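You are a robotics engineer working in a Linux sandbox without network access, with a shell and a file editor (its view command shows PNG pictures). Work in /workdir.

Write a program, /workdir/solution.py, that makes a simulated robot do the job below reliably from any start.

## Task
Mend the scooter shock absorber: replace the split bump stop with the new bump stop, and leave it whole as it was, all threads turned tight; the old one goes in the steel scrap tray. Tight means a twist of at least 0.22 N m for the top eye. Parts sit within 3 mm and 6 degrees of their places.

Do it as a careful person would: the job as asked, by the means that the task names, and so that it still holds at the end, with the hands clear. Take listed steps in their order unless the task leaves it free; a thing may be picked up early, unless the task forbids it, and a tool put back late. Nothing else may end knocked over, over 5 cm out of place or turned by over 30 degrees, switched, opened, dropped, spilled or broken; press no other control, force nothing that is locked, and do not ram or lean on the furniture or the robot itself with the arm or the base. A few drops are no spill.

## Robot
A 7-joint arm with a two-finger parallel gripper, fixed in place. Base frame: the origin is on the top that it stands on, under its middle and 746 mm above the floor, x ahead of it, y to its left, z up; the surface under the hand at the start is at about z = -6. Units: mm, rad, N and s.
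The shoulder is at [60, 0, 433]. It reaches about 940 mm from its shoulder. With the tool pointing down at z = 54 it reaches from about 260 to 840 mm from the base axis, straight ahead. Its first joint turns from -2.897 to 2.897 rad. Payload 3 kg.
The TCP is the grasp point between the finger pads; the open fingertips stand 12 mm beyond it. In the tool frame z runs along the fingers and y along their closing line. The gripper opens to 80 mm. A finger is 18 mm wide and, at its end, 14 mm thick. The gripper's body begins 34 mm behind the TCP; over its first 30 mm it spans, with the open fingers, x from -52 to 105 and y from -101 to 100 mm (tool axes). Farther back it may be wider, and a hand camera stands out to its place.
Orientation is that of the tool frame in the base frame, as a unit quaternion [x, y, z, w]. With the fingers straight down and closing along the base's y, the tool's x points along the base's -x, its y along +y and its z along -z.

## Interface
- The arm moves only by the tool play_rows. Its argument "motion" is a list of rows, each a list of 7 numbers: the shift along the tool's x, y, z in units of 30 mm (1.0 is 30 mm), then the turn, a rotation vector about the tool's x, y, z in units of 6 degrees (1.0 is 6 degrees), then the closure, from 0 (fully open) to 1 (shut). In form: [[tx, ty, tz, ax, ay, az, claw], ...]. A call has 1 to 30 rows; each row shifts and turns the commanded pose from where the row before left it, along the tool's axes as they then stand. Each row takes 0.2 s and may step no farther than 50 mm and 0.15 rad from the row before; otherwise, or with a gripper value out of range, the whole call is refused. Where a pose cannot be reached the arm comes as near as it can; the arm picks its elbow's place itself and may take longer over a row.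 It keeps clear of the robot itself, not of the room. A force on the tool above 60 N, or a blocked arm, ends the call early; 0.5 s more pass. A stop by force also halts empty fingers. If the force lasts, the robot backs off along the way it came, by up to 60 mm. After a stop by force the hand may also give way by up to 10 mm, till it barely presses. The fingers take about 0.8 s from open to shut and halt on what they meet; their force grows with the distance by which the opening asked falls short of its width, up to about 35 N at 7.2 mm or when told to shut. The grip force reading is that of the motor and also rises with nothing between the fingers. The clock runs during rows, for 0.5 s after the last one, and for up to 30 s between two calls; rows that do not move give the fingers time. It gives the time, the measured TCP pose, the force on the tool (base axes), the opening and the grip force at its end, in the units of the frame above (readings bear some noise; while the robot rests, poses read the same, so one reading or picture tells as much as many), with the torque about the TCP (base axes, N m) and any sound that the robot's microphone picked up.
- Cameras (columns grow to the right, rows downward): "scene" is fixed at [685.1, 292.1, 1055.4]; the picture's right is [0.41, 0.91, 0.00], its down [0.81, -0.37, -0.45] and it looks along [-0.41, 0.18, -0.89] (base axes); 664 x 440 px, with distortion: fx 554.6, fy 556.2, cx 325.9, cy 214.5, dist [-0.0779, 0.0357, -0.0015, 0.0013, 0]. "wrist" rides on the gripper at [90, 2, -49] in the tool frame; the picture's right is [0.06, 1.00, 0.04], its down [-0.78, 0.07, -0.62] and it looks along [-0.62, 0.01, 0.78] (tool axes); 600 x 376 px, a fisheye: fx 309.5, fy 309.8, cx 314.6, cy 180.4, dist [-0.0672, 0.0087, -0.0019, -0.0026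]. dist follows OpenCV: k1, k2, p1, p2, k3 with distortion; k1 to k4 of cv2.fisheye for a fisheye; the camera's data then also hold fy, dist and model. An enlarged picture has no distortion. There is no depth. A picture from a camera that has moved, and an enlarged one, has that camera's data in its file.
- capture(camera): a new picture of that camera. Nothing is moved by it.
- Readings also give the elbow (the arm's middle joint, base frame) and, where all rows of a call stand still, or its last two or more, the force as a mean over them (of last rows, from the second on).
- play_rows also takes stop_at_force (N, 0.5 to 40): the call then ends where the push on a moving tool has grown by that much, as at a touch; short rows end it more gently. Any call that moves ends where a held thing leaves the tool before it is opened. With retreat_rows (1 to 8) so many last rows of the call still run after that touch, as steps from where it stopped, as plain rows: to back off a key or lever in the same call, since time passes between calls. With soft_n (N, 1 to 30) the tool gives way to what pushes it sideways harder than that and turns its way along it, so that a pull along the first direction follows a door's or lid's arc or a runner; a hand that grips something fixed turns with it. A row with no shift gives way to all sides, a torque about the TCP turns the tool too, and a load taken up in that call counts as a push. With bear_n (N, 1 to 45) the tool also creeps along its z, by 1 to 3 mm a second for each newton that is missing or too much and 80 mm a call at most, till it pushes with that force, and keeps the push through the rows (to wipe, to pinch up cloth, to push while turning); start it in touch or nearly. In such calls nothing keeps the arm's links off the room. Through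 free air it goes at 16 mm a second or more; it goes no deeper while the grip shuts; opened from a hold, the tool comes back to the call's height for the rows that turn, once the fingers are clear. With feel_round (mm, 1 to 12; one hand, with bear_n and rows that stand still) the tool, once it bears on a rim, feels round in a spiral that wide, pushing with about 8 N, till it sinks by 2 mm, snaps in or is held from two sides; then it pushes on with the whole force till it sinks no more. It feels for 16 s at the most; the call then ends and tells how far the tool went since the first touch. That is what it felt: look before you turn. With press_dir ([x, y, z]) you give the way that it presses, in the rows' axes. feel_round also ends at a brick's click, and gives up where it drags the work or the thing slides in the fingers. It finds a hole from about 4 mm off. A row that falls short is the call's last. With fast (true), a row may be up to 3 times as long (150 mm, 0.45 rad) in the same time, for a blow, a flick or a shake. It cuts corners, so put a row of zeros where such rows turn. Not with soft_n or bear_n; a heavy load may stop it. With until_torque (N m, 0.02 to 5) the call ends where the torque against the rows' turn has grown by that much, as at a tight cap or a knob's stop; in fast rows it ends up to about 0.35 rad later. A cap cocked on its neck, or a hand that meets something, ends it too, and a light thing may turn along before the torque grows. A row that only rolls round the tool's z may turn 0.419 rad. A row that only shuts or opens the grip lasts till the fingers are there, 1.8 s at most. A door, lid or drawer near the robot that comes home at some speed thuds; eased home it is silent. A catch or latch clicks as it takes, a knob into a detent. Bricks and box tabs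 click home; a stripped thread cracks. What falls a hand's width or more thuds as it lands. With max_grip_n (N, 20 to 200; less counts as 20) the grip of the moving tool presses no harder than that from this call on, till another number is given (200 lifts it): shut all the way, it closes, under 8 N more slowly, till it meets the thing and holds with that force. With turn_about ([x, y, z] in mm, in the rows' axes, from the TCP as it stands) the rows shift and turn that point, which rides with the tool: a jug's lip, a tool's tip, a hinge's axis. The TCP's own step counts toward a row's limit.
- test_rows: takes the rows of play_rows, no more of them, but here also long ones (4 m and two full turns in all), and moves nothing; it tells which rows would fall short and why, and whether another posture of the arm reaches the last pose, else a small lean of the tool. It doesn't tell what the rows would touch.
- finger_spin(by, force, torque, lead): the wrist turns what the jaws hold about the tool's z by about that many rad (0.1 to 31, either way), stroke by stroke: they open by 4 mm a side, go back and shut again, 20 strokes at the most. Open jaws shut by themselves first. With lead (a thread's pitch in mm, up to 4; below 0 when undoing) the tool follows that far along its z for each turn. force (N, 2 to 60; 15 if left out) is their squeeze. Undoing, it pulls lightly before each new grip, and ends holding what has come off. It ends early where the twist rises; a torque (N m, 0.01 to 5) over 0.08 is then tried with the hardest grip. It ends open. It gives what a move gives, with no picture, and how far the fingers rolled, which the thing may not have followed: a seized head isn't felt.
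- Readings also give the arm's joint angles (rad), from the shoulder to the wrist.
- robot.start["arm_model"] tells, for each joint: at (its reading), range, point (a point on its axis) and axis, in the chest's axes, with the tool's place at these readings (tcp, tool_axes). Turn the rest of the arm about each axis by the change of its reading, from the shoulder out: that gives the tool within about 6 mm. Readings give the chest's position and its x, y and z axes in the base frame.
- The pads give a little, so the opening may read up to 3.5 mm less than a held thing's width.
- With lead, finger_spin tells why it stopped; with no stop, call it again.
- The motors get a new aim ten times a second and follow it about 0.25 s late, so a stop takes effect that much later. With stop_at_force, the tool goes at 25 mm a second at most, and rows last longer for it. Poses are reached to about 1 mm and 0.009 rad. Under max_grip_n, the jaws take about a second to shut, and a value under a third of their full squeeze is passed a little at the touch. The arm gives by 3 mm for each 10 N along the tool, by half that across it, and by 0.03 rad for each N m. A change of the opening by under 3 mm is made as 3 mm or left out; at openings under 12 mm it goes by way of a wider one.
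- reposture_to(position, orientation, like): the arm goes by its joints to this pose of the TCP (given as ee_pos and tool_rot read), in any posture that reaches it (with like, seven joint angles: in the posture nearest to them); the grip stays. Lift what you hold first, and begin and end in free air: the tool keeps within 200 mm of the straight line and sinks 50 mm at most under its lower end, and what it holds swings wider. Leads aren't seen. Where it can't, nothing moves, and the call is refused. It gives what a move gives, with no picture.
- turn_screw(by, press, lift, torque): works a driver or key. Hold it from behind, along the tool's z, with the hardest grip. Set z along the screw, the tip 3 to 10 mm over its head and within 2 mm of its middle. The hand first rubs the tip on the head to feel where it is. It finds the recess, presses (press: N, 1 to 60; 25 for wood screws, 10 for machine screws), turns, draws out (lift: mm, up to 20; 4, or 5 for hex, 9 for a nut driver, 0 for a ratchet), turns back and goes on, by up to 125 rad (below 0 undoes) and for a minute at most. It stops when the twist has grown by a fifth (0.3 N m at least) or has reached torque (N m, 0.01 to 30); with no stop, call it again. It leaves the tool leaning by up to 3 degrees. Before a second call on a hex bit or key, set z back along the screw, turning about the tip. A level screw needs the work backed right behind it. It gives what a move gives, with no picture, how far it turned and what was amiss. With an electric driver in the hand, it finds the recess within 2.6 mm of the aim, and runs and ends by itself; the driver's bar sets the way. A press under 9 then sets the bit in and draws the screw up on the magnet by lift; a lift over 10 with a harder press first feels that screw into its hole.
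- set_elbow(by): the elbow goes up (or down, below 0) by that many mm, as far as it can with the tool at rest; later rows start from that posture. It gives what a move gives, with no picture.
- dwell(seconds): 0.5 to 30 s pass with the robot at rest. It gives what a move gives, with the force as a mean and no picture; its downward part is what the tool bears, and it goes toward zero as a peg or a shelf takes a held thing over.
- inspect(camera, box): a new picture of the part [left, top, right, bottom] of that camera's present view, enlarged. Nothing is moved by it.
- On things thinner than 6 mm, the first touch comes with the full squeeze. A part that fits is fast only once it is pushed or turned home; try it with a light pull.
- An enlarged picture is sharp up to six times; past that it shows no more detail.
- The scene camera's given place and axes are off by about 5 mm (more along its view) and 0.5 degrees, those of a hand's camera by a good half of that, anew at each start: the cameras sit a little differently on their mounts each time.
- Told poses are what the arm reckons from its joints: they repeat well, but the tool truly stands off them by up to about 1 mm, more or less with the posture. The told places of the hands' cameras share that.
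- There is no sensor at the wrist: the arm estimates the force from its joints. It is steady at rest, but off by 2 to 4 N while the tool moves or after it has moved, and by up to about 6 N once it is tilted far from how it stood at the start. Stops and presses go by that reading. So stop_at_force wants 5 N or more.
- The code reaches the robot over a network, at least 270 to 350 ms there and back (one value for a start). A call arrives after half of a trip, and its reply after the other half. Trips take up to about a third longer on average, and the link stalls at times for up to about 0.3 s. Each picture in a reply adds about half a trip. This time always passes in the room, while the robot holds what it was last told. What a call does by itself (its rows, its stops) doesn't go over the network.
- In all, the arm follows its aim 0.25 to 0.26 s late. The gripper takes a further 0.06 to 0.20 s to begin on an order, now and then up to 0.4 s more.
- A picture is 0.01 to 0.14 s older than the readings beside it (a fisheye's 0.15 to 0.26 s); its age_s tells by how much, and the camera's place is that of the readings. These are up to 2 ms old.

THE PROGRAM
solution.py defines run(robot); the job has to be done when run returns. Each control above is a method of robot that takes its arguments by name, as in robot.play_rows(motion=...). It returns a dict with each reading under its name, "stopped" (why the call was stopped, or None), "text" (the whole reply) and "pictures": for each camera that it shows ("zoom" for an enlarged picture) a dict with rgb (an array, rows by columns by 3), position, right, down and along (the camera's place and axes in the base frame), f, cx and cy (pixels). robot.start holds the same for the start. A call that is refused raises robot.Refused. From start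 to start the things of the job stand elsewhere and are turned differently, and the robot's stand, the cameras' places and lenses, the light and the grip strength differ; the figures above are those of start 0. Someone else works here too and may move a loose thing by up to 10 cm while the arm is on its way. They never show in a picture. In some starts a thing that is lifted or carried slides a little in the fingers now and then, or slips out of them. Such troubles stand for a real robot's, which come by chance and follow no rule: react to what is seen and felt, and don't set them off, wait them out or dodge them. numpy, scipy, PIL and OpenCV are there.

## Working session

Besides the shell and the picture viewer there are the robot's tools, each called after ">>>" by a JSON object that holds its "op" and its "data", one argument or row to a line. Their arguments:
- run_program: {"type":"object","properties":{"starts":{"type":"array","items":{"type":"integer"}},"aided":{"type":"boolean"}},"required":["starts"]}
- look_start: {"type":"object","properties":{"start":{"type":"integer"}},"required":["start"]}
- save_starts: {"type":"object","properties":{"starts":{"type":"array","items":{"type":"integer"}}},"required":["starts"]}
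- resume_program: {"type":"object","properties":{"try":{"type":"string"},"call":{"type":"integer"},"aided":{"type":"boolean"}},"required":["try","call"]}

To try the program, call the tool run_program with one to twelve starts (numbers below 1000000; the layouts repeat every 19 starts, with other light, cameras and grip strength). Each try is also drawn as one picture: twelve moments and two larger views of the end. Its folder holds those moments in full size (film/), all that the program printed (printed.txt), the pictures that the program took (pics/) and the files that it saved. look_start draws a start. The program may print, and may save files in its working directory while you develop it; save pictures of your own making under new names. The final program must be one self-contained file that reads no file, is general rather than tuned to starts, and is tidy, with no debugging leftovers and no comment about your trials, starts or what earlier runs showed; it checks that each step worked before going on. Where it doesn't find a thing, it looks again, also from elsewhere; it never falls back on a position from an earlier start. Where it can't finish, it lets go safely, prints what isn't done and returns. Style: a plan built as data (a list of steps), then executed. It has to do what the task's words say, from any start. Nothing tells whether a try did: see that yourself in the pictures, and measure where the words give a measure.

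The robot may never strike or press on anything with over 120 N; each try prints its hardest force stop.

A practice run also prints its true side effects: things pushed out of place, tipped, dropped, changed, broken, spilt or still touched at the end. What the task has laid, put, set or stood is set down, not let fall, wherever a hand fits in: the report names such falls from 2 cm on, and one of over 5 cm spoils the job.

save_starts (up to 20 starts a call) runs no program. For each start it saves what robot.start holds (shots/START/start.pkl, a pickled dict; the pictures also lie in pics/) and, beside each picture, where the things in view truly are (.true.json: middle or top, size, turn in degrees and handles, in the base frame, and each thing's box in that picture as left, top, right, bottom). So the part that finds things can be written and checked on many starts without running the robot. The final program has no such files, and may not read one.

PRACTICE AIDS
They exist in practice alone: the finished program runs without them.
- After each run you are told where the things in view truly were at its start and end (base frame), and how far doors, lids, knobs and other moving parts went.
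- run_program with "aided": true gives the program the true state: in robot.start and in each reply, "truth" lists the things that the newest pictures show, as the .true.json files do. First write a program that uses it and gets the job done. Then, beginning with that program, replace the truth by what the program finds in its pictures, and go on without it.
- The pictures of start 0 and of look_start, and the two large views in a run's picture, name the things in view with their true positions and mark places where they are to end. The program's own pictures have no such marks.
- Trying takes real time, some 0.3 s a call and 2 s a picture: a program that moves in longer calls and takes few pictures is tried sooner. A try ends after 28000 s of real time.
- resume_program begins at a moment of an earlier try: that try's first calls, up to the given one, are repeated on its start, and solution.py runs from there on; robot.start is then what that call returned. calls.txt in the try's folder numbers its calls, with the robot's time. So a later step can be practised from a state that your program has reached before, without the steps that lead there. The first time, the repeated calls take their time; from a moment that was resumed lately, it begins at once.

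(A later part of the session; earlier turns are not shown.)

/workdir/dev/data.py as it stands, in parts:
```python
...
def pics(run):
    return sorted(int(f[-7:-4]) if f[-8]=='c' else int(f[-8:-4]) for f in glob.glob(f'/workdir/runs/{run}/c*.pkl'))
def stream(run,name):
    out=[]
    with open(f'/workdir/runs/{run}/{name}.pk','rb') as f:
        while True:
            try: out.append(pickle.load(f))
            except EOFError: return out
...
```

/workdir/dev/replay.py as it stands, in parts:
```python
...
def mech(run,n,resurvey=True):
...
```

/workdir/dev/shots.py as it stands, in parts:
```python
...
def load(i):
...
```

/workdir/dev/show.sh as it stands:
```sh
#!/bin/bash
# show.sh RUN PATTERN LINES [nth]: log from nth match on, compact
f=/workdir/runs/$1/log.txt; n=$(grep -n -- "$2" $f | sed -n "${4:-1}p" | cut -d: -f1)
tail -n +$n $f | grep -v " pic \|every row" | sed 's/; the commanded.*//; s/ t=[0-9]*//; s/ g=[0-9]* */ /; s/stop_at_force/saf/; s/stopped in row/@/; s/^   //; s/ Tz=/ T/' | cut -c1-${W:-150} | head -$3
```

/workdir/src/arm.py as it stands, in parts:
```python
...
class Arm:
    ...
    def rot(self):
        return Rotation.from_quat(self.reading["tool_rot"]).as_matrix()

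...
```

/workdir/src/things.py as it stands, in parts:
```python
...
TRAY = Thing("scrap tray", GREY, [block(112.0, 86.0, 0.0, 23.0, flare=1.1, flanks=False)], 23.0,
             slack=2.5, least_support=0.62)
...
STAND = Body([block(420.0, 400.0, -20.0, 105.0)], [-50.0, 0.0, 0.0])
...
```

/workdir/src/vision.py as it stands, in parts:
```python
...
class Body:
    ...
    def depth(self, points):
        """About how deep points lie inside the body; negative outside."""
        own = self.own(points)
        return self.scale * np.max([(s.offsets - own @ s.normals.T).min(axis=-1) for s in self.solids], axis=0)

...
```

```bash
cd /workdir && grep -n "# ROD\|# HAND" runs/015_start17/log.txt | cut -c1-170 | head -40; echo; W=170 dev/show.sh 015_start17 "STEP fit the new bump stop" 60
```

```text
50:   # ROD[-0.3,0.0,0.4] top eye err [-0.6,-0.4,-1.1] yaw 72.9 tilt 0.4 (0.94, 0.89) true [361,333,186] yaw -108 tilt 0
129:   # ROD[-0.2,0.2,5.4] top eye err [-0.6,-0.1,-1.1] yaw -179.5 tilt 0.5 (0.98, 0.88) true [361,333,191] yaw -179 tilt 0
151:   # ROD[-0.3,0.5,6.0] top eye err [-0.6,0.1,-0.6] yaw -178.4 tilt 0.4 (0.97, 0.88) true [361,333,191] yaw -178 tilt 0
178:   # ROD[-0.2,0.5,5.6] top eye err [-0.5,0.1,-1.0] yaw 171.4 tilt 0.5 (0.99, 0.85) true [361,333,191] yaw 172 tilt 0
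200:   # ROD top eye NONE true [396,10,10] yaw -145 tilt 93
215:   # ROD[0.1,0.5,0.9] top plate err [-0.4,-0.1,-1.2] yaw 38.9 tilt 0.4 (0.95, 1.0) true [361,333,156] yaw 40 tilt 0
232:   # HAND[-1.2,-0.1,0.2]1.9 top plate err [0.1,0.7,-2.4] yaw 21.0 tilt 1.8 (0.94, 1.0) true [496,279,32] yaw 22 tilt 0
244:   # ROD[-0.2,0.8,1.0] coil spring err [-0.9,-0.1,-0.8] yaw 38.8 tilt 0.3 (0.96, 0.88) true [361,333,110] yaw 40 tilt 0
269:   # ROD coil spring NONE true [400,112,21] yaw -1 tilt 90
286:   # ROD[0.3,0.8,1.3] dust sleeve err [-0.4,0.0,-0.7] yaw 40.5 tilt 0.2 (0.97, 1.0) true [361,333,106] yaw 40 tilt 0
303:   # HAND[-0.2,-0.5,0.3]0.0 dust sleeve err [0.6,0.2,-0.8] yaw 52.2 tilt 0.4 (0.95, 1.0) true [348,187,62] yaw 52 tilt 0
315:   # ROD[-0.1,0.7,1.2] steel stop ring err [-0.7,0.0,-0.2] yaw 40.4 tilt 0.5 (0.98, 1.0) true [361,333,131] yaw 40 tilt 0
340:   # ROD steel stop ring NONE true [381,202,3] yaw -88 tilt 0
363:   # ROD[-1.4,2.3,3.2] split bump stop err [-2.0,1.6,2.2] yaw 47.5 tilt 1.0 (0.87, 0.97) true [361,333,116] yaw 40 tilt 0
386:   # ROD[-1.1,2.2,2.9] split bump stop err [-1.7,2.5,1.9] yaw 37.1 tilt 0.5 (0.87, 0.95) true [361,332,116] yaw -25 tilt 0
433:   # HAND[-1.0,0.5,1.0]-0.2 split bump stop err [-0.9,4.0,1.9] yaw -56.4 tilt 0.5 (0.9, 0.71) true [473,187,30] yaw -130 tilt 3
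504:   # HAND[0.5,0.3,-0.5]0.1 new bump stop err [-1.2,2.1,0.5] yaw -7.4 tilt 0.1 (0.89, 0.99) true [361,330,208] yaw 163 tilt 0
517:   # ROD[-1.6,1.9,3.9] new bump stop err [-3.2,1.4,2.9] yaw 44.0 tilt 1.5 (0.74, 0.99) true [362,333,116] yaw 159 tilt 0
534:   # HAND[-0.6,0.1,-1.4]2.0 new bump stop err [-1.2,1.5,3.7] yaw 43.5 tilt 2.0 (0.92, 0.94) true [363,333,205] yaw 158 tilt 1
547:   # HAND[0.2,-0.1,-0.1]-0.4 new bump stop err [-1.5,1.6,4.0] yaw 43.9 tilt 0.2 (0.91, 0.94) true [362,331,204] yaw 157 tilt 0
560:   # HAND[0.9,0.1,-0.2]-1.9 new bump stop err [-2.1,0.9,4.3] yaw 43.5 tilt 2.1 (0.86, 0.93) true [362,332,204] yaw 157 tilt 0
582:   # HAND[0.7,0.2,0.1]-1.8 new bump stop err [-1.9,1.4,5.6] yaw 70.8 tilt 1.8 (0.89, 0.94) true [473,426,29] yaw -177 tilt 0
615:   # HAND[1.1,0.1,-0.8]-0.2 new bump stop err [-1.9,1.1,1.1] yaw -28.8 tilt 0.5 (0.87, 0.99) true [361,330,207] yaw 155 tilt 0
630:   # ROD[-1.6,2.8,3.1] new bump stop err [-2.3,2.1,2.0] yaw 36.9 tilt 0.4 (0.79, 0.98) true [361,333,116] yaw 156 tilt 0
647:   # HAND[0.0,-0.1,0.5]0.3 new bump stop err [-1.8,2.1,1.8] yaw 21.4 tilt 0.4 (0.86, 0.95) true [362,330,206] yaw 143 tilt 0
660:   # ROD[-1.8,2.9,2.4] new bump stop err [-2.5,2.2,1.4] yaw 39.4 tilt 0.4 (0.79, 0.98) true [361,333,116] yaw 143 tilt 0
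677:   # HAND[1.2,-0.1,-0.1]-0.5 new bump stop err [-1.2,0.9,2.4] yaw 38.9 tilt 0.5 (0.87, 0.95) true [361,329,204] yaw 148 tilt 0
690:   # ROD[-1.5,2.4,2.7] new bump stop err [-3.1,1.7,1.6] yaw 40.6 tilt 0.4 (0.79, 0.98) true [362,333,116] yaw 148 tilt 0
707:   # HAND[1.4,0.3,-0.4]-0.2 new bump stop err [-1.8,0.2,3.6] yaw 25.2 tilt 0.2 (0.78, 0.98) true [362,331,206] yaw 125 tilt 2
725:   # ROD[-1.3,2.5,2.6] new bump stop err [-1.9,2.8,1.5] yaw 38.9 tilt 0.4 (0.77, 0.98) true [361,332,116] yaw 122 tilt 0
742:   # HAND[2.0,-0.1,-0.1]-2.1 new bump stop err [-0.9,-0.5,2.9] yaw 38.6 tilt 1.9 (0.78, 0.95) true [362,332,206] yaw 116 tilt 1
753:   # ROD[-1.5,2.7,3.3] new bump stop err [-2.2,2.0,2.2] yaw 38.0 tilt 0.3 (0.78, 0.99) true [361,333,116] yaw 107 tilt 0
770:   # HAND[1.8,-0.0,0.6]-0.7 new bump stop err [-1.6,0.9,1.9] yaw 37.4 tilt 0.6 (0.83, 0.95) true [363,329,207] yaw 107 tilt 1
781:   # ROD[-1.9,2.9,2.6] new bump stop err [-2.6,2.2,1.5] yaw 38.7 tilt 0.4 (0.79, 0.97) true [361,333,116] yaw 105 tilt 0
798:   # HAND[5.3,0.1,-0.6]-2.6 new bump stop err [-1.1,-1.2,4.0] yaw 38.0 tilt 2.5 (0.8, 0.95) true [363,329,208] yaw 108 tilt 1
811:   # ROD[-1.7,2.9,3.0] new bump stop err [-2.4,2.3,2.0] yaw 39.3 tilt 0.8 (0.8, 0.97) true [361,333,116] yaw 107 tilt 0
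828:   # HAND[4.2,0.2,-0.8]-2.3 new bump stop err [-0.3,-0.7,3.7] yaw 38.2 tilt 2.4 (0.79, 0.95) true [362,330,207] yaw 108 tilt 1
844:   # ROD[-1.0,2.3,3.2] new bump stop err [-2.7,2.7,2.2] yaw 39.8 tilt 0.4 (0.78, 0.99) true [362,332,116] yaw 95 tilt 0
861:   # HAND[-0.1,0.2,-1.1]0.6 new bump stop err [-0.9,2.5,2.7] yaw 39.3 tilt 0.7 (0.92, 0.94) true [362,331,205] yaw 91 tilt 0
874:   # HAND[-0.0,-0.0,-0.4]0.6 new bump stop err [-1.6,2.6,3.0] yaw 39.4 tilt 0.5 (0.92, 0.94) true [362,330,205] yaw 91 tilt 0

# STEP fit the new bump stop call 319 free_run 20.764753317117265
# > take new bump stop
# CHOSE [541.4,409.5,19.4] twist -0.0 lean 0.0 open 45 room 12 
321 [22] p=[540.9,408.7,61.0] y=-139.8 tl=0.1 F=[-0.6,1.8,1.1] T0.16 w=45.5 
# TABLE new bump stop err [-1.0,4.2,2.4] yaw 0.1 tilt 0.0 (0.92, 0.98) true [543,405,7] yaw 171 tilt 0
# CHOSE [542.0,409.2,22.4] twist 0.26 lean 0.0 open 45 room 27 
324 [7] p=[541.1,408.3,42.6] y=-124.9 tl=0.1 F=[1.0,1.4,0.1] T0.04 w=45.5 
325 [3] saf=10 p=[541.1,408.7,36.5] y=-124.9 tl=0.1 F=[-0.2,0.6,0.4] T0.26 w=45.5 
326 [3] saf=10 p=[542.0,408.9,31.0] y=-124.5 tl=0.1 F=[0.8,1.2,0.9] T0.31 w=45.5 
327 [2] saf=10 p=[541.9,409.3,26.6] y=-124.7 tl=0.3 F=[0.9,1.6,-0.9] T0.16 w=45.5 
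328 [2] saf=10 p=[541.9,409.0,22.5] y=-124.7 tl=0.3 F=[0.7,1.2,0.4] T0.15 w=45.5 
329 [1] max_grip_n=20.0 p=[541.9,409.1,22.5] y=-124.7 tl=0.3 F=[0.8,1.2,0.5] T0.15 w=23.0 
# > lift
330 [4] saf=25 p=[542.6,409.2,37.5] y=-124.7 tl=0.3 F=[-0.1,0.6,0.5] T-0.11 w=22.8 
# > put_on_rod
# CHOSE [360.2,332.2,141.6] twist -0.0 lean 0.0 open 39 room 88 
332 [28] p=[360.3,332.2,221.0] y=-132.2 tl=0.3 F=[-0.8,1.9,0.7] T0.15 w=22.8 
# HAND[0.5,0.3,-0.5]0.1 new bump stop err [-1.2,2.1,0.5] yaw -7.4 tilt 0.1 (0.89, 0.99) true [361,330,208] yaw 163 tilt 0
334 [6] p=[360.6,332.1,218.4] y=-132.2 tl=0.3 F=[0.1,1.8,0.8] T0.18 w=22.8 
335 [3] saf=10 p=[360.4,332.1,211.0] y=-132.2 tl=0.2 F=[1.1,1.6,1.4] T0.23 w=22.8 
336 [2] saf=10 p=[361.4,332.4,206.7] y=-132.2 tl=0.2 F=[0.4,1.8,0.8] T0.23 w=22.8 
337 [3] saf=10 p=[361.1,332.7,201.2] y=-132.2 tl=0.2 F=[-0.2,1.4,0.4] T0.23 w=22.8 
338 [21] saf=8 p=[360.4,333.3,195.2] y=-132.2 tl=0.2 F=[-0.8,3.5,1.1] T0.24 w=22.8 @ 4: touch
339 [3] bear_n=8 feel_round=3 press_dir=[-0.003841828918787655,0.0032415997969413093,0.9999873661108514] p=[359.3,334.9,141.5] y=-132.5 tl=2.2 F=[0.9,1.4,0.5] T0.17 w=23.
340 [2] saf=8 p=[359.4,335.0,141.5] y=-132.7 tl=2.1 F=[0.8,1.3,0.5] T0.16 w=23.8 
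# > let_go
341 [1] p=[359.4,335.0,141.4] y=-132.7 tl=2.1 F=[0.9,1.3,0.7] T0.16 w=39.8 
342 [4] p=[359.2,335.4,162.6] y=-132.5 tl=2.1 F=[-0.2,-0.3,0.0] T-0.01 w=39.8 
343 [7] p=[360.5,332.5,218.4] y=-132.1 tl=0.3 F=[0.9,0.7,0.3] T0.13 w=39.8 
# ROD[-1.6,1.9,3.9] new bump stop err [-3.2,1.4,2.9] yaw 44.0 tilt 1.5 (0.74, 0.99) true [362,333,116] yaw 159 tilt 0
# > take new bump stop
# CHOSE [358.9,334.5,126.1] twist -0.0 lean 0.7 open 46 room 87 
346 [13] p=[359.2,334.2,200.6] y=-131.8 tl=40.1 F=[1.1,0.2,1.8] T0.12 w=45.8 
347 [14] saf=10 p=[358.9,335.1,140.8] y=-131.8 tl=39.9 F=[0.4,-0.3,1.2] T0.12 w=45.8 
348 [3] saf=10 p=[358.9,334.5,134.9] y=-131.8 tl=40.1 F=[-0.4,-0.3,2.0] T0.26 w=45.8 
349 [2] saf=10 p=[358.8,334.8,130.3] y=-131.7 tl=40.4 F=[0.5,0.4,2.2] T0.15 w=45.8 
350 [2] saf=10 p=[358.8,335.0,126.0] y=-131.7 tl=40.4 F=[0.8,-1.2,1.1] T0.14 w=45.8 
351 [1] max_grip_n=20.0 p=[358.9,334.2,125.7] y=-131.7 tl=40.4 F=[0.1,-0.7,1.3] T0.2 w=24.0 
# > lift
352 [17] saf=25 p=[359.4,335.3,201.0] y=-131.7 tl=40.4 F=[0.3,-0.6,0.7] T-0.03 w=24.0 
# > put_on_rod
# CHOSE [360.1,332.1,119.8] twist 0.0 lean 0.68 open 40 room 84 
354 [6] p=[361.0,333.5,214.8] y=-132.3 tl=38.9 F=[0.3,0.0,0.4] T-0.02 w=24.0 
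# HAND[-0.6,0.1,-1.4]2.0 new bump stop err [-1.2,1.5,3.7] yaw 43.5 tilt 2.0 (0.92, 0.94) true [363,333,205] yaw 158 tilt 1
356 [6] p=[360.0,333.0,212.0] y=-132.2 tl=40.8 F=[-0.1,0.3,0.4] T0.12 w=24.0 
357 [3] saf=10 p=[360.9,333.2,205.1] y=-132.2 tl=40.8 F=[1.2,0.0,1.5] T0.16 w=24.0 
358 [3] saf=10 p=[359.6,331.5,200.1] y=-132.2 tl=40.8 F=[1.3,-0.6,1.8] T0.29 w=24.0 
359 [3] saf=10 p=[359.4,331.6,195.3] y=-131.8 tl=41.1 F=[-0.1,-1.4,2.3] T0.27 w=24.0 
360 [27] saf=8 p=[360.5,332.3,180.4] y=-131.8 tl=41.2 F=[0.8,-0.7,2.3] T0.12 w=24.0 @ 8: touch
361 [3] bear_n=8 feel_round=3 press_dir=[-0.6559383319068883,0.004951838675386455,0.7547982406106551] p=[359.0,333.4,126.0] y=-131.2 tl=41.0 F=[-0.9,-0.2,1.5] T0.4 w=24.0
362 [4] saf=8 p=[358.9,333.3,125.9] y=-131.3 tl=40.9 F=[-1.4,-0.5,1.0] T0.3 w=24.0 @ 2: touch
363 [3] bear_n=8 feel_round=3 press_dir=[-0.6559425400456524,0.005574174987138359,0.7547902441948166] p=[358.4,334.1,125.7] y=-131.4 tl=41.1 F=[-0.2,-0.7,3.1] T0.06 w=24.
364 [4] saf=8 p=[358.4,334.2,125.7] y=-131.4 tl=41.1 F=[0.4,-0.7,1.8] T0.07 w=24.0 @ 3: touch
365 [3] bear_n=8 feel_round=3 press_dir=[-0.6576546130449474,0.00608313619466036,0.7532950321054407] p=[358.8,333.1,125.7] y=-131.5 tl=40.7 F=[1.3,-0.1,2.0] T0.14 w=24.0 
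366 [9] p=[359.7,331.8,213.9] y=-131.9 tl=40.6 F=[0.5,-0.7,1.4] T0.0 w=24.0 
# HAND[0.2,-0.1,-0.1]-0.4 new bump stop err [-1.5,1.6,4.0] yaw 43.9 tilt 0.2 (0.91, 0.94) true [362,331,204] yaw 157 tilt 0
368 [6] p=[359.7,331.8,211.7] y=-131.9 tl=40.6 F=[0.6,-0.3,1.3] T0.14 w=24.0 
369 [3] saf=10 p=[359.3,331.7,204.5] y=-131.9 tl=40.6 F=[-0.7,-0.6,1.1] T0.3 w=24.0 
370 [2] saf=10 p=[360.5,331.5,199.8] y=-132.4 tl=40.2 F=[0.1,-0.6,1.5] T0.31 w=24.0 
371 [3] saf=10 p=[359.2,331.8,194.4] y=-131.9 tl=40.6 F=[-0.2,-0.5,1.4] T0.09 w=24.0 
```

```bash
cd /workdir/dev && cat > t18.py <<'E'
from replay import *
for run in sys.argv[1:]:
    q=lambda n:pickle.load(open(f'/workdir/runs/{run}/c{n:03d}.pkl','rb'))['q']
    A=[a for a in stream(run,'asks') if a['tag']=='ROD']
    print(run,'survey',np.round(q(pics(run)[5]),2).tolist())
    last=None
    for a in A[:20]:
        x=np.array(q(a['n']))
        if last is None or abs(x[2]-last)>0.3: print('  ',a['n'],np.round(x,2).tolist()); last=x[2]
E
python3 t18.py 015_start17 014_start0 014_start14 015_start2 015_start4
```

```text
015_start17 survey [0.71, 0.02, 0.14, 2.56, -0.0, 0.56, 0.0]
   34 [0.55, 0.07, 0.28, 2.57, -0.04, 0.51, 0.03]
   115 [-0.02, 0.1, 0.83, 2.56, -0.16, 0.52, 0.12]
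   232 [-1.19, -0.28, 2.1, 2.55, 0.5, 0.51, -0.35]
014_start0 survey [0.78, -0.1, 0.4, 2.71, 0.08, 0.52, -0.06]
   27 [0.58, -0.04, 0.6, 2.72, 0.05, 0.46, -0.04]
   114 [-0.13, 0.12, 1.24, 2.71, -0.29, 0.41, 0.21]
   171 [-0.77, -0.09, 1.98, 2.71, 0.22, 0.4, -0.16]
   387 [-0.3, -0.39, 1.59, 2.66, 0.72, 0.61, -0.5]
   457 [-1.07, 0.05, 2.22, 2.72, -0.1, 0.46, 0.07]
   585 [-0.26, -0.27, 1.53, 2.69, 0.56, 0.53, -0.4]
014_start14 survey [0.46, 0.29, 0.77, 2.29, -0.32, 0.66, 0.23]
   27 [0.39, 0.36, 0.82, 2.28, -0.44, 0.65, 0.3]
   145 [-0.94, -0.53, 2.19, 2.26, 0.71, 0.69, -0.49]
   174 [0.29, 0.5, 0.91, 2.26, -0.65, 0.67, 0.45]
015_start2 survey [0.68, -0.15, 0.63, 2.74, 0.18, 0.53, -0.13]
   34 [0.51, -0.03, 0.77, 2.76, 0.05, 0.41, -0.03]
   114 [-0.36, -0.39, 1.8, 2.7, 0.86, 0.52, -0.61]
   171 [-0.05, 0.17, 1.23, 2.74, -0.44, 0.38, 0.31]
   202 [-0.5, -0.2, 1.88, 2.74, 0.52, 0.39, -0.37]
   507 [0.28, -0.04, 1.01, 2.76, 0.1, 0.4, -0.09]
   645 [0.76, -0.03, 0.52, 2.76, 0.04, 0.4, -0.04]
015_start4 survey [0.82, -0.21, 0.09, 2.84, 0.03, 0.51, -0.02]
   34 [0.69, -0.14, 0.23, 2.86, 0.08, 0.42, -0.06]
   102 [0.27, -0.17, 0.69, 2.85, 0.26, 0.43, -0.18]
   131 [-0.04, -0.09, 1.0, 2.85, 0.21, 0.35, -0.14]
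   156 [-0.29, -0.16, 1.3, 2.84, 0.42, 0.38, -0.29]
   175 [-0.97, 0.21, 1.74, 2.83, -0.55, 0.39, 0.38]
   238 [-0.18, -0.12, 1.16, 2.85, 0.34, 0.36, -0.24]
   300 [0.51, -0.06, 0.4, 2.86, 0.06, 0.34, -0.05]
   420 [1.05, -0.05, -0.15, 2.86, -0.02, 0.34, 0.01]
   501 [0.57, -0.05, 0.34, 2.85, 0.07, 0.34, -0.05]
```

```bash
cd /workdir && W=190 dev/show.sh 015_start17 "DROP" 75; sed -n '85,112p' runs/015_start17/calls.txt | cut -c1-120
```

```text
# DROP at row 3 of 40
97 [5] p=[360.6,331.4,234.4] y=2.8 tl=0.4 F=[1.4,1.0,-0.8] T-0.01 w=34.8 
# FAILED in park (dev drop)
# STEPFAIL unscrew the top eye (dev drop)
# > recover
98 [1] p=[360.6,331.4,234.3] y=2.8 tl=0.4 F=[1.4,1.1,-0.7] T0.0 w=44.8 
99 [3] p=[360.2,332.3,269.6] y=2.8 tl=0.3 F=[-0.5,1.1,-0.3] T-0.04 w=44.8 
# STEP unscrew the top eye call 99 free_run 20.764753317117265
100 [22] p=[361.0,333.0,240.9] y=-131.9 tl=0.4 F=[-0.9,1.3,0.2] T0.18 w=44.8 
# ROD[-0.2,0.2,5.4] top eye err [-0.6,-0.1,-1.1] yaw -179.5 tilt 0.5 (0.98, 0.88) true [361,333,191] yaw -179 tilt 0
# > take top eye
# CHOSE [360.5,332.9,198.4] twist -0.83 lean 0.0 open 46 room 132 
103 [14] p=[360.6,333.8,238.1] y=-179.3 tl=0.5 F=[-0.3,0.8,0.2] T0.11 w=44.8 
104 [7] saf=10 p=[360.7,334.4,212.5] y=-179.3 tl=0.5 F=[0.8,1.1,0.5] T0.31 w=44.8 
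105 [3] saf=10 p=[359.9,332.7,207.8] y=-179.7 tl=0.3 F=[0.7,1.3,0.4] T0.16 w=44.8 
106 [3] saf=10 p=[360.5,333.0,202.6] y=-179.7 tl=0.3 F=[1.1,1.7,-0.5] T0.26 w=44.8 
107 [2] saf=10 p=[361.0,332.9,198.2] y=-179.3 tl=0.2 F=[-0.3,0.9,-0.6] T0.14 w=44.8 
108 [2] p=[360.8,332.9,198.1] y=-179.3 tl=0.1 F=[-0.3,0.9,-0.7] T0.16 w=21.8 
109 [1] max_grip_n=200.0 p=[360.9,333.1,198.1] y=-179.3 tl=0.1 F=[-0.2,1.8,-0.7] T0.18 w=20.8 
# > unscrew
110 [5] p=[360.3,332.9,198.3] y=-165.4 tl=0.4 F=[-2.0,2.5,0.1] T-1.78 w=24.5 
111 [8] p=[353.8,305.7,192.7] y=-69.2 tl=1.6 F=[-0.3,-1.2,0.5] T-0.02 w=0.0 @ 5: the held thing left the tool
# FAILED in unscrew the part slipped out of the fingers
# STEPFAIL unscrew the top eye the part slipped out of the fingers
# > recover
112 [1] p=[354.0,305.4,192.5] y=-69.4 tl=2.1 F=[-0.6,-3.0,0.8] T-0.06 w=45.0 
113 [5] p=[354.1,307.2,269.7] y=-69.2 tl=2.1 F=[0.1,1.4,-1.0] T0.0 w=45.2 
# STEP unscrew the top eye call 113 free_run 20.764753317117265
114 [13] p=[360.9,333.1,239.9] y=-132.1 tl=0.6 F=[0.2,1.8,-0.4] T0.0 w=45.2 
# ROD[-0.3,0.5,6.0] top eye err [-0.6,0.1,-0.6] yaw -178.4 tilt 0.4 (0.97, 0.88) true [361,333,191] yaw -178 tilt 0
# > take top eye
# CHOSE [360.5,333.2,199.0] twist 2.33 lean 0.0 open 46 room 148 
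117 [25] p=[361.0,333.8,237.9] y=1.5 tl=0.4 F=[0.7,0.5,0.2] T0.03 w=45.2 
118 [7] saf=10 p=[360.9,333.3,212.3] y=1.5 tl=0.4 F=[0.2,0.8,0.4] T0.3 w=45.2 
119 [2] saf=10 p=[360.5,333.1,207.6] y=1.4 tl=0.5 F=[0.8,0.9,1.3] T0.17 w=45.2 
120 [2] saf=10 p=[360.4,333.0,203.3] y=2.1 tl=0.2 F=[0.5,1.2,0.6] T0.28 w=45.2 
121 [2] saf=10 p=[360.2,333.1,199.5] y=2.1 tl=0.2 F=[0.7,0.7,-0.2] T0.32 w=45.2 
122 [2] p=[360.2,333.0,199.4] y=2.1 tl=0.2 F=[0.8,0.7,-0.2] T0.32 w=22.2 
123 [1] max_grip_n=200.0 p=[360.2,333.2,199.5] y=2.1 tl=0.1 F=[0.8,1.3,-0.1] T0.36 w=20.8 
# > unscrew
124 [1] p=[360.2,333.2,199.5] y=2.1 tl=0.1 F=[0.4,1.1,-0.1] T-0.08 w=20.8 
125 [1] p=[360.2,333.2,199.5] y=2.6 tl=0.1 F=[0.9,0.4,-0.4] T0.35 w=47.8 
126 [8] p=[360.1,333.2,199.3] y=-177.7 tl=0.4 F=[0.2,1.4,-0.3] T-0.05 w=47.8 
127 [2] p=[360.3,333.1,199.3] y=-177.3 tl=0.4 F=[-0.2,1.2,-0.5] T0.0 w=21.8 
128 [1] max_grip_n=200.0 p=[360.3,332.9,199.2] y=-177.5 tl=0.3 F=[0.0,-0.1,-0.2] T-0.2 w=20.8 
129 [5] p=[359.2,332.8,199.2] y=-164.8 tl=0.5 F=[-5.9,-0.8,1.1] T-2.05 w=24.5 
130 [8] p=[349.5,314.3,199.6] y=-97.9 tl=1.2 F=[1.1,1.7,0.7] T-0.28 w=0.0 @ 5: the force on the tool passed its limit at 77 N (the readings are from after the stop)
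# FAILED in unscrew the part slipped out of the fingers
# STEPFAIL unscrew the top eye the part slipped out of the fingers
# > recover
131 [1] p=[349.0,315.0,199.3] y=-100.6 tl=2.1 F=[-0.2,0.7,0.6] T0.1 w=45.0 
132 [5] p=[349.4,315.9,269.6] y=-100.6 tl=2.2 F=[-0.2,1.2,-0.5] T0.09 w=45.0 
# STEP unscrew the top eye call 132 free_run 20.764753317117265
133 [10] p=[361.8,333.6,239.7] y=-135.1 tl=1.4 F=[0.0,1.2,0.9] T0.16 w=45.0 
# ROD[-0.2,0.5,5.6] top eye err [-0.5,0.1,-1.0] yaw 171.4 tilt 0.5 (0.99, 0.85) true [361,333,191] yaw 172 tilt 0
# > take top eye
# CHOSE [360.6,333.2,198.6] twist -0.99 lean 0.0 open 46 room 124 
136 [16] p=[361.0,334.3,237.0] y=168.5 tl=1.1 F=[-0.1,1.9,0.6] T0.14 w=45.0 
137 [7] saf=10 p=[360.7,333.2,211.3] y=168.5 tl=1.1 F=[-0.3,0.6,0.5] T0.25 w=45.0 
138 [2] saf=10 p=[360.6,333.7,207.5] y=171.6 tl=0.4 F=[0.3,1.1,0.8] T0.08 w=45.0 
139 [2] saf=10 p=[360.8,332.8,202.6] y=171.5 tl=0.3 F=[0.4,0.9,0.4] T0.08 w=45.0 
140 [2] saf=10 p=[360.8,332.8,198.8] y=171.6 tl=0.3 F=[-0.3,1.1,1.0] T0.09 w=45.0 
141 [2] p=[360.8,332.8,198.7] y=171.1 tl=0.3 F=[0.0,1.1,1.0] T0.17 w=22.0 
142 [1] max_grip_n=200.0 p=[360.9,332.9,198.8] y=171.1 tl=0.2 F=[0.0,1.4,1.0] T0.18 w=20.8 
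# > unscrew
143 [5] p=[361.2,333.0,198.8] y=-174.3 tl=0.0 F=[-0.2,2.1,0.5] T-1.36 w=21.5 
144 [8] p=[362.0,335.4,202.1] y=-103.4 tl=0.3 F=[0.5,2.5,4.2] T0.11 w=0.0 @ 5: the held thing left the tool
# FAILED in unscrew the part slipped out of the fingers
# STEPFAIL unscrew the top eye the part slipped out of the fingers
# > recover
145 [1] p=[361.7,335.5,202.2] y=-103.4 tl=0.4 F=[0.4,1.7,0.4] T0.0 w=45.2 heard: thud,thud
146 [5] p=[361.3,335.3,268.7] y=-103.3 tl=0.5 F=[0.5,1.2,1.5] T-0.14 w=45.2 
# STEP unscrew the top eye call 146 free_run 20.764753317117265
147 [9] p=[360.3,332.2,238.6] y=-132.4 tl=0.2 F=[0.3,1.4,1.1] T0.32 w=45.2 
# ROD top eye NONE true [396,10,10] yaw -145 tilt 93
85 144.6 s play_rows
86 147.0 s play_rows
87 148.4 s play_rows
88 149.6 s play_rows
89 151.3 s play_rows
90 153.8 s play_rows
91 155.2 s play_rows
92 156.6 s play_rows
93 159.1 s play_rows
94 160.5 s play_rows
95 162.3 s play_rows
96 162.7 s test_rows
97 164.5 s play_rows
98 165.7 s play_rows
99 167.1 s play_rows
100 172.3 s play_rows
101 172.6 s inspect
102 173.3 s test_rows
103 176.9 s play_rows
104 179.1 s play_rows
105 180.6 s play_rows
106 182.0 s play_rows
107 183.2 s play_rows
108 184.8 s play_rows
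109 186.0 s play_rows
110 187.8 s play_rows
111 189.8 s play_rows
112 191.5 s play_rows
```

```bash
cd /workdir && W=150 dev/show.sh 015_start7 "STEP put the split" 400 | grep "^#" | head -24; for s in 1 15 12 4; do echo == $s; grep "# TABLE" runs/015_start$s/log.txt | tail -7 | cut -c1-140; done
```

```text
# STEP put the split bump stop in the scrap tray call 199 free_run 15.631091015281104
# ROD[-0.8,0.2,-0.7] split bump stop err [-0.4,0.6,-0.9] yaw 44.6 tilt 0.2 (0.84, 0.94) true [196,340,103] yaw 42 tilt 0
# > take split bump stop
# CHOSE [195.5,340.6,111.2] twist -0.0 lean 0.7 open 43 room 56 
# > lift
# CHOSE [284.1,255.9,19.7] twist -1.9 lean 0.0 open 38 room -3 
# TABLE scrap tray err [-1.1,0.8,-1.4] yaw 52.1 tilt 0.0 (0.79, 0.64) true [304,269,7] yaw 52 tilt 0
# FAILED in choose the hand has no room or no reach there
# STEPFAIL put the split bump stop in the scrap tray the hand has no room or no reach there
# > recover
# > lift
# > park
# CHOSE [364.4,160.5,15.0] twist -0.49 lean 0.71 open 42 room 24 
# HAND[0.4,-0.1,-1.4]0.8 split bump stop err [0.2,-0.3,1.6] yaw -23.9 tilt 0.9 (0.89, 0.73) true [365,161,30] yaw -29 tilt 0
# > let_go
# TABLE split bump stop err [0.5,0.7,-0.5] yaw -0.0 tilt 0.0 (0.89, 0.86) true [364,160,4] yaw -29 tilt 0
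# STEP put the split bump stop in the scrap tray call 226 free_run 15.631091015281104
# > take split bump stop
# CHOSE [364.5,160.7,16.4] twist -0.52 lean 0.0 open 43 room 23 
# TABLE split bump stop err [0.3,0.6,-0.7] yaw 0.0 tilt 0.0 (0.89, 0.81) true [364,160,4] yaw -29 tilt 0
# CHOSE [364.3,160.6,16.1] twist -0.52 lean 0.0 open 43 room 23 
# > lift
# FAILED in choose the hand has no room or no reach there
# STEPFAIL put the split bump stop in the scrap tray the hand has no room or no reach there
== 1
   # TABLE split bump stop NONE unseen
   # TABLE split bump stop NONE unseen
   # TABLE split bump stop NONE unseen
   # TABLE coil spring err [1.2,0.7,0.0] yaw 8.5 tilt 90.0 (0.56, 0.71) true [370,455,22] yaw 102 tilt 90
   # TABLE split bump stop NONE unseen
   # TABLE split bump stop NONE unseen
   # TABLE split bump stop err [776.3,900.6,13.1] yaw 128.5 tilt 90.0 (0.69, 1.0) unseen
== 15
   # TABLE dust sleeve err [0.2,-0.1,-0.8] yaw -0.6 tilt 0.0 (0.79, 0.99) true [290,622,32] yaw 43 tilt 0
   # TABLE steel stop ring err [1.2,-0.1,-1.3] yaw 2.0 tilt 0.0 (0.87, 1.0) true [366,571,1] yaw 57 tilt 0
   # TABLE split bump stop err [1.4,-1.3,-4.5] yaw -0.6 tilt 0.0 (0.87, 0.96) true [381,440,10] yaw 67 tilt 0
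   # TABLE new bump stop NONE true [302,911,6] yaw -137 tilt 180
   # TABLE new bump stop NONE true [302,911,6] yaw -137 tilt 180
   # TABLE new bump stop NONE true [302,911,6] yaw -137 tilt 180
   # TABLE new bump stop err [-0.3,0.6,-1.1] yaw -0.1 tilt 0.0 (0.79, 1.0) true [302,911,6] yaw -137 tilt 180
== 12
   # TABLE dust sleeve NONE unseen
   # TABLE dust sleeve NONE unseen
   # TABLE dust sleeve NONE unseen
   # TABLE dust sleeve NONE unseen
   # TABLE dust sleeve NONE unseen
   # TABLE dust sleeve NONE unseen
   # TABLE dust sleeve NONE unseen
== 4
   # TABLE dust sleeve NONE unseen
   # TABLE dust sleeve NONE unseen
   # TABLE dust sleeve NONE unseen
   # TABLE dust sleeve NONE unseen
   # TABLE dust sleeve NONE unseen
   # TABLE dust sleeve NONE unseen
   # TABLE dust sleeve NONE unseen
```

```bash
cd /workdir/dev && cat > t19.py <<'E'
from replay import *
run='015_start7'
n=[k for k in pics(run) if k>212][0]
m,r=mech(run,n)
B=m.bench
for t,b in B.things.items(): print(t.name,b.middle,b.top)
print('leaflet',B.leaflet.pos,B.leaflet.rot[:,1],B.leaflet.depth(B.things[TRAY].middle), 'stand', STAND.depth(B.things[TRAY].middle))
for k,t in r['T'].items(): print(k,t['centre'])
E
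python3 t19.py; ls /workdir/runs/015_start7 | grep -v "^c[0-9]\|state"
```

```text
split bump stop [196.4 340.4 102.8] 111.37962100957185
scrap tray [301.8 270.6   5.5] 16.757398006440162
new bump stop [445.4 502.4   2.6] 11.166912178513392
top eye [303.1 400.5  16.4] 38.59100539023997
top plate [389.6 356.9  -2. ] 3.3159402474976396
coil spring [285.2 253.7  16.1] 36.90076880776333
dust sleeve [326.1 278.   10.7] 25.91555091485885
steel stop ring [428.7 272.4  -0.4] 4.403482188600226
leaflet [180.4 516.4  -5.8] [-0.4  0.4  0.8] -223.2101278783839 stand -141.78484741664903
spring seat [196.0, 341.0, 56.0]
new bump stop [445.0, 502.0, 4.0]
steel stop ring [428.0, 272.0, 0.0]
dust sleeve [326.0, 279.0, 14.0]
coil spring [285.0, 254.0, 19.0]
top plate [389.0, 357.0, 0.0]
top eye [308.0, 406.0, 9.0]
split bump stop [305.0, 265.0, 80.0]
asks.pk
calls.txt
film
film.png
fits.pk
log.txt
pics
printed.txt
solution.py
start.pkTraceback (most recent call last):
  File "/workdir/dev/t19.py", line 8, in <module>
    for k,t in r['T'].items(): print(k,t['centre'])
                                       ~^^^^^^^^^^
KeyError: 'centre'
```

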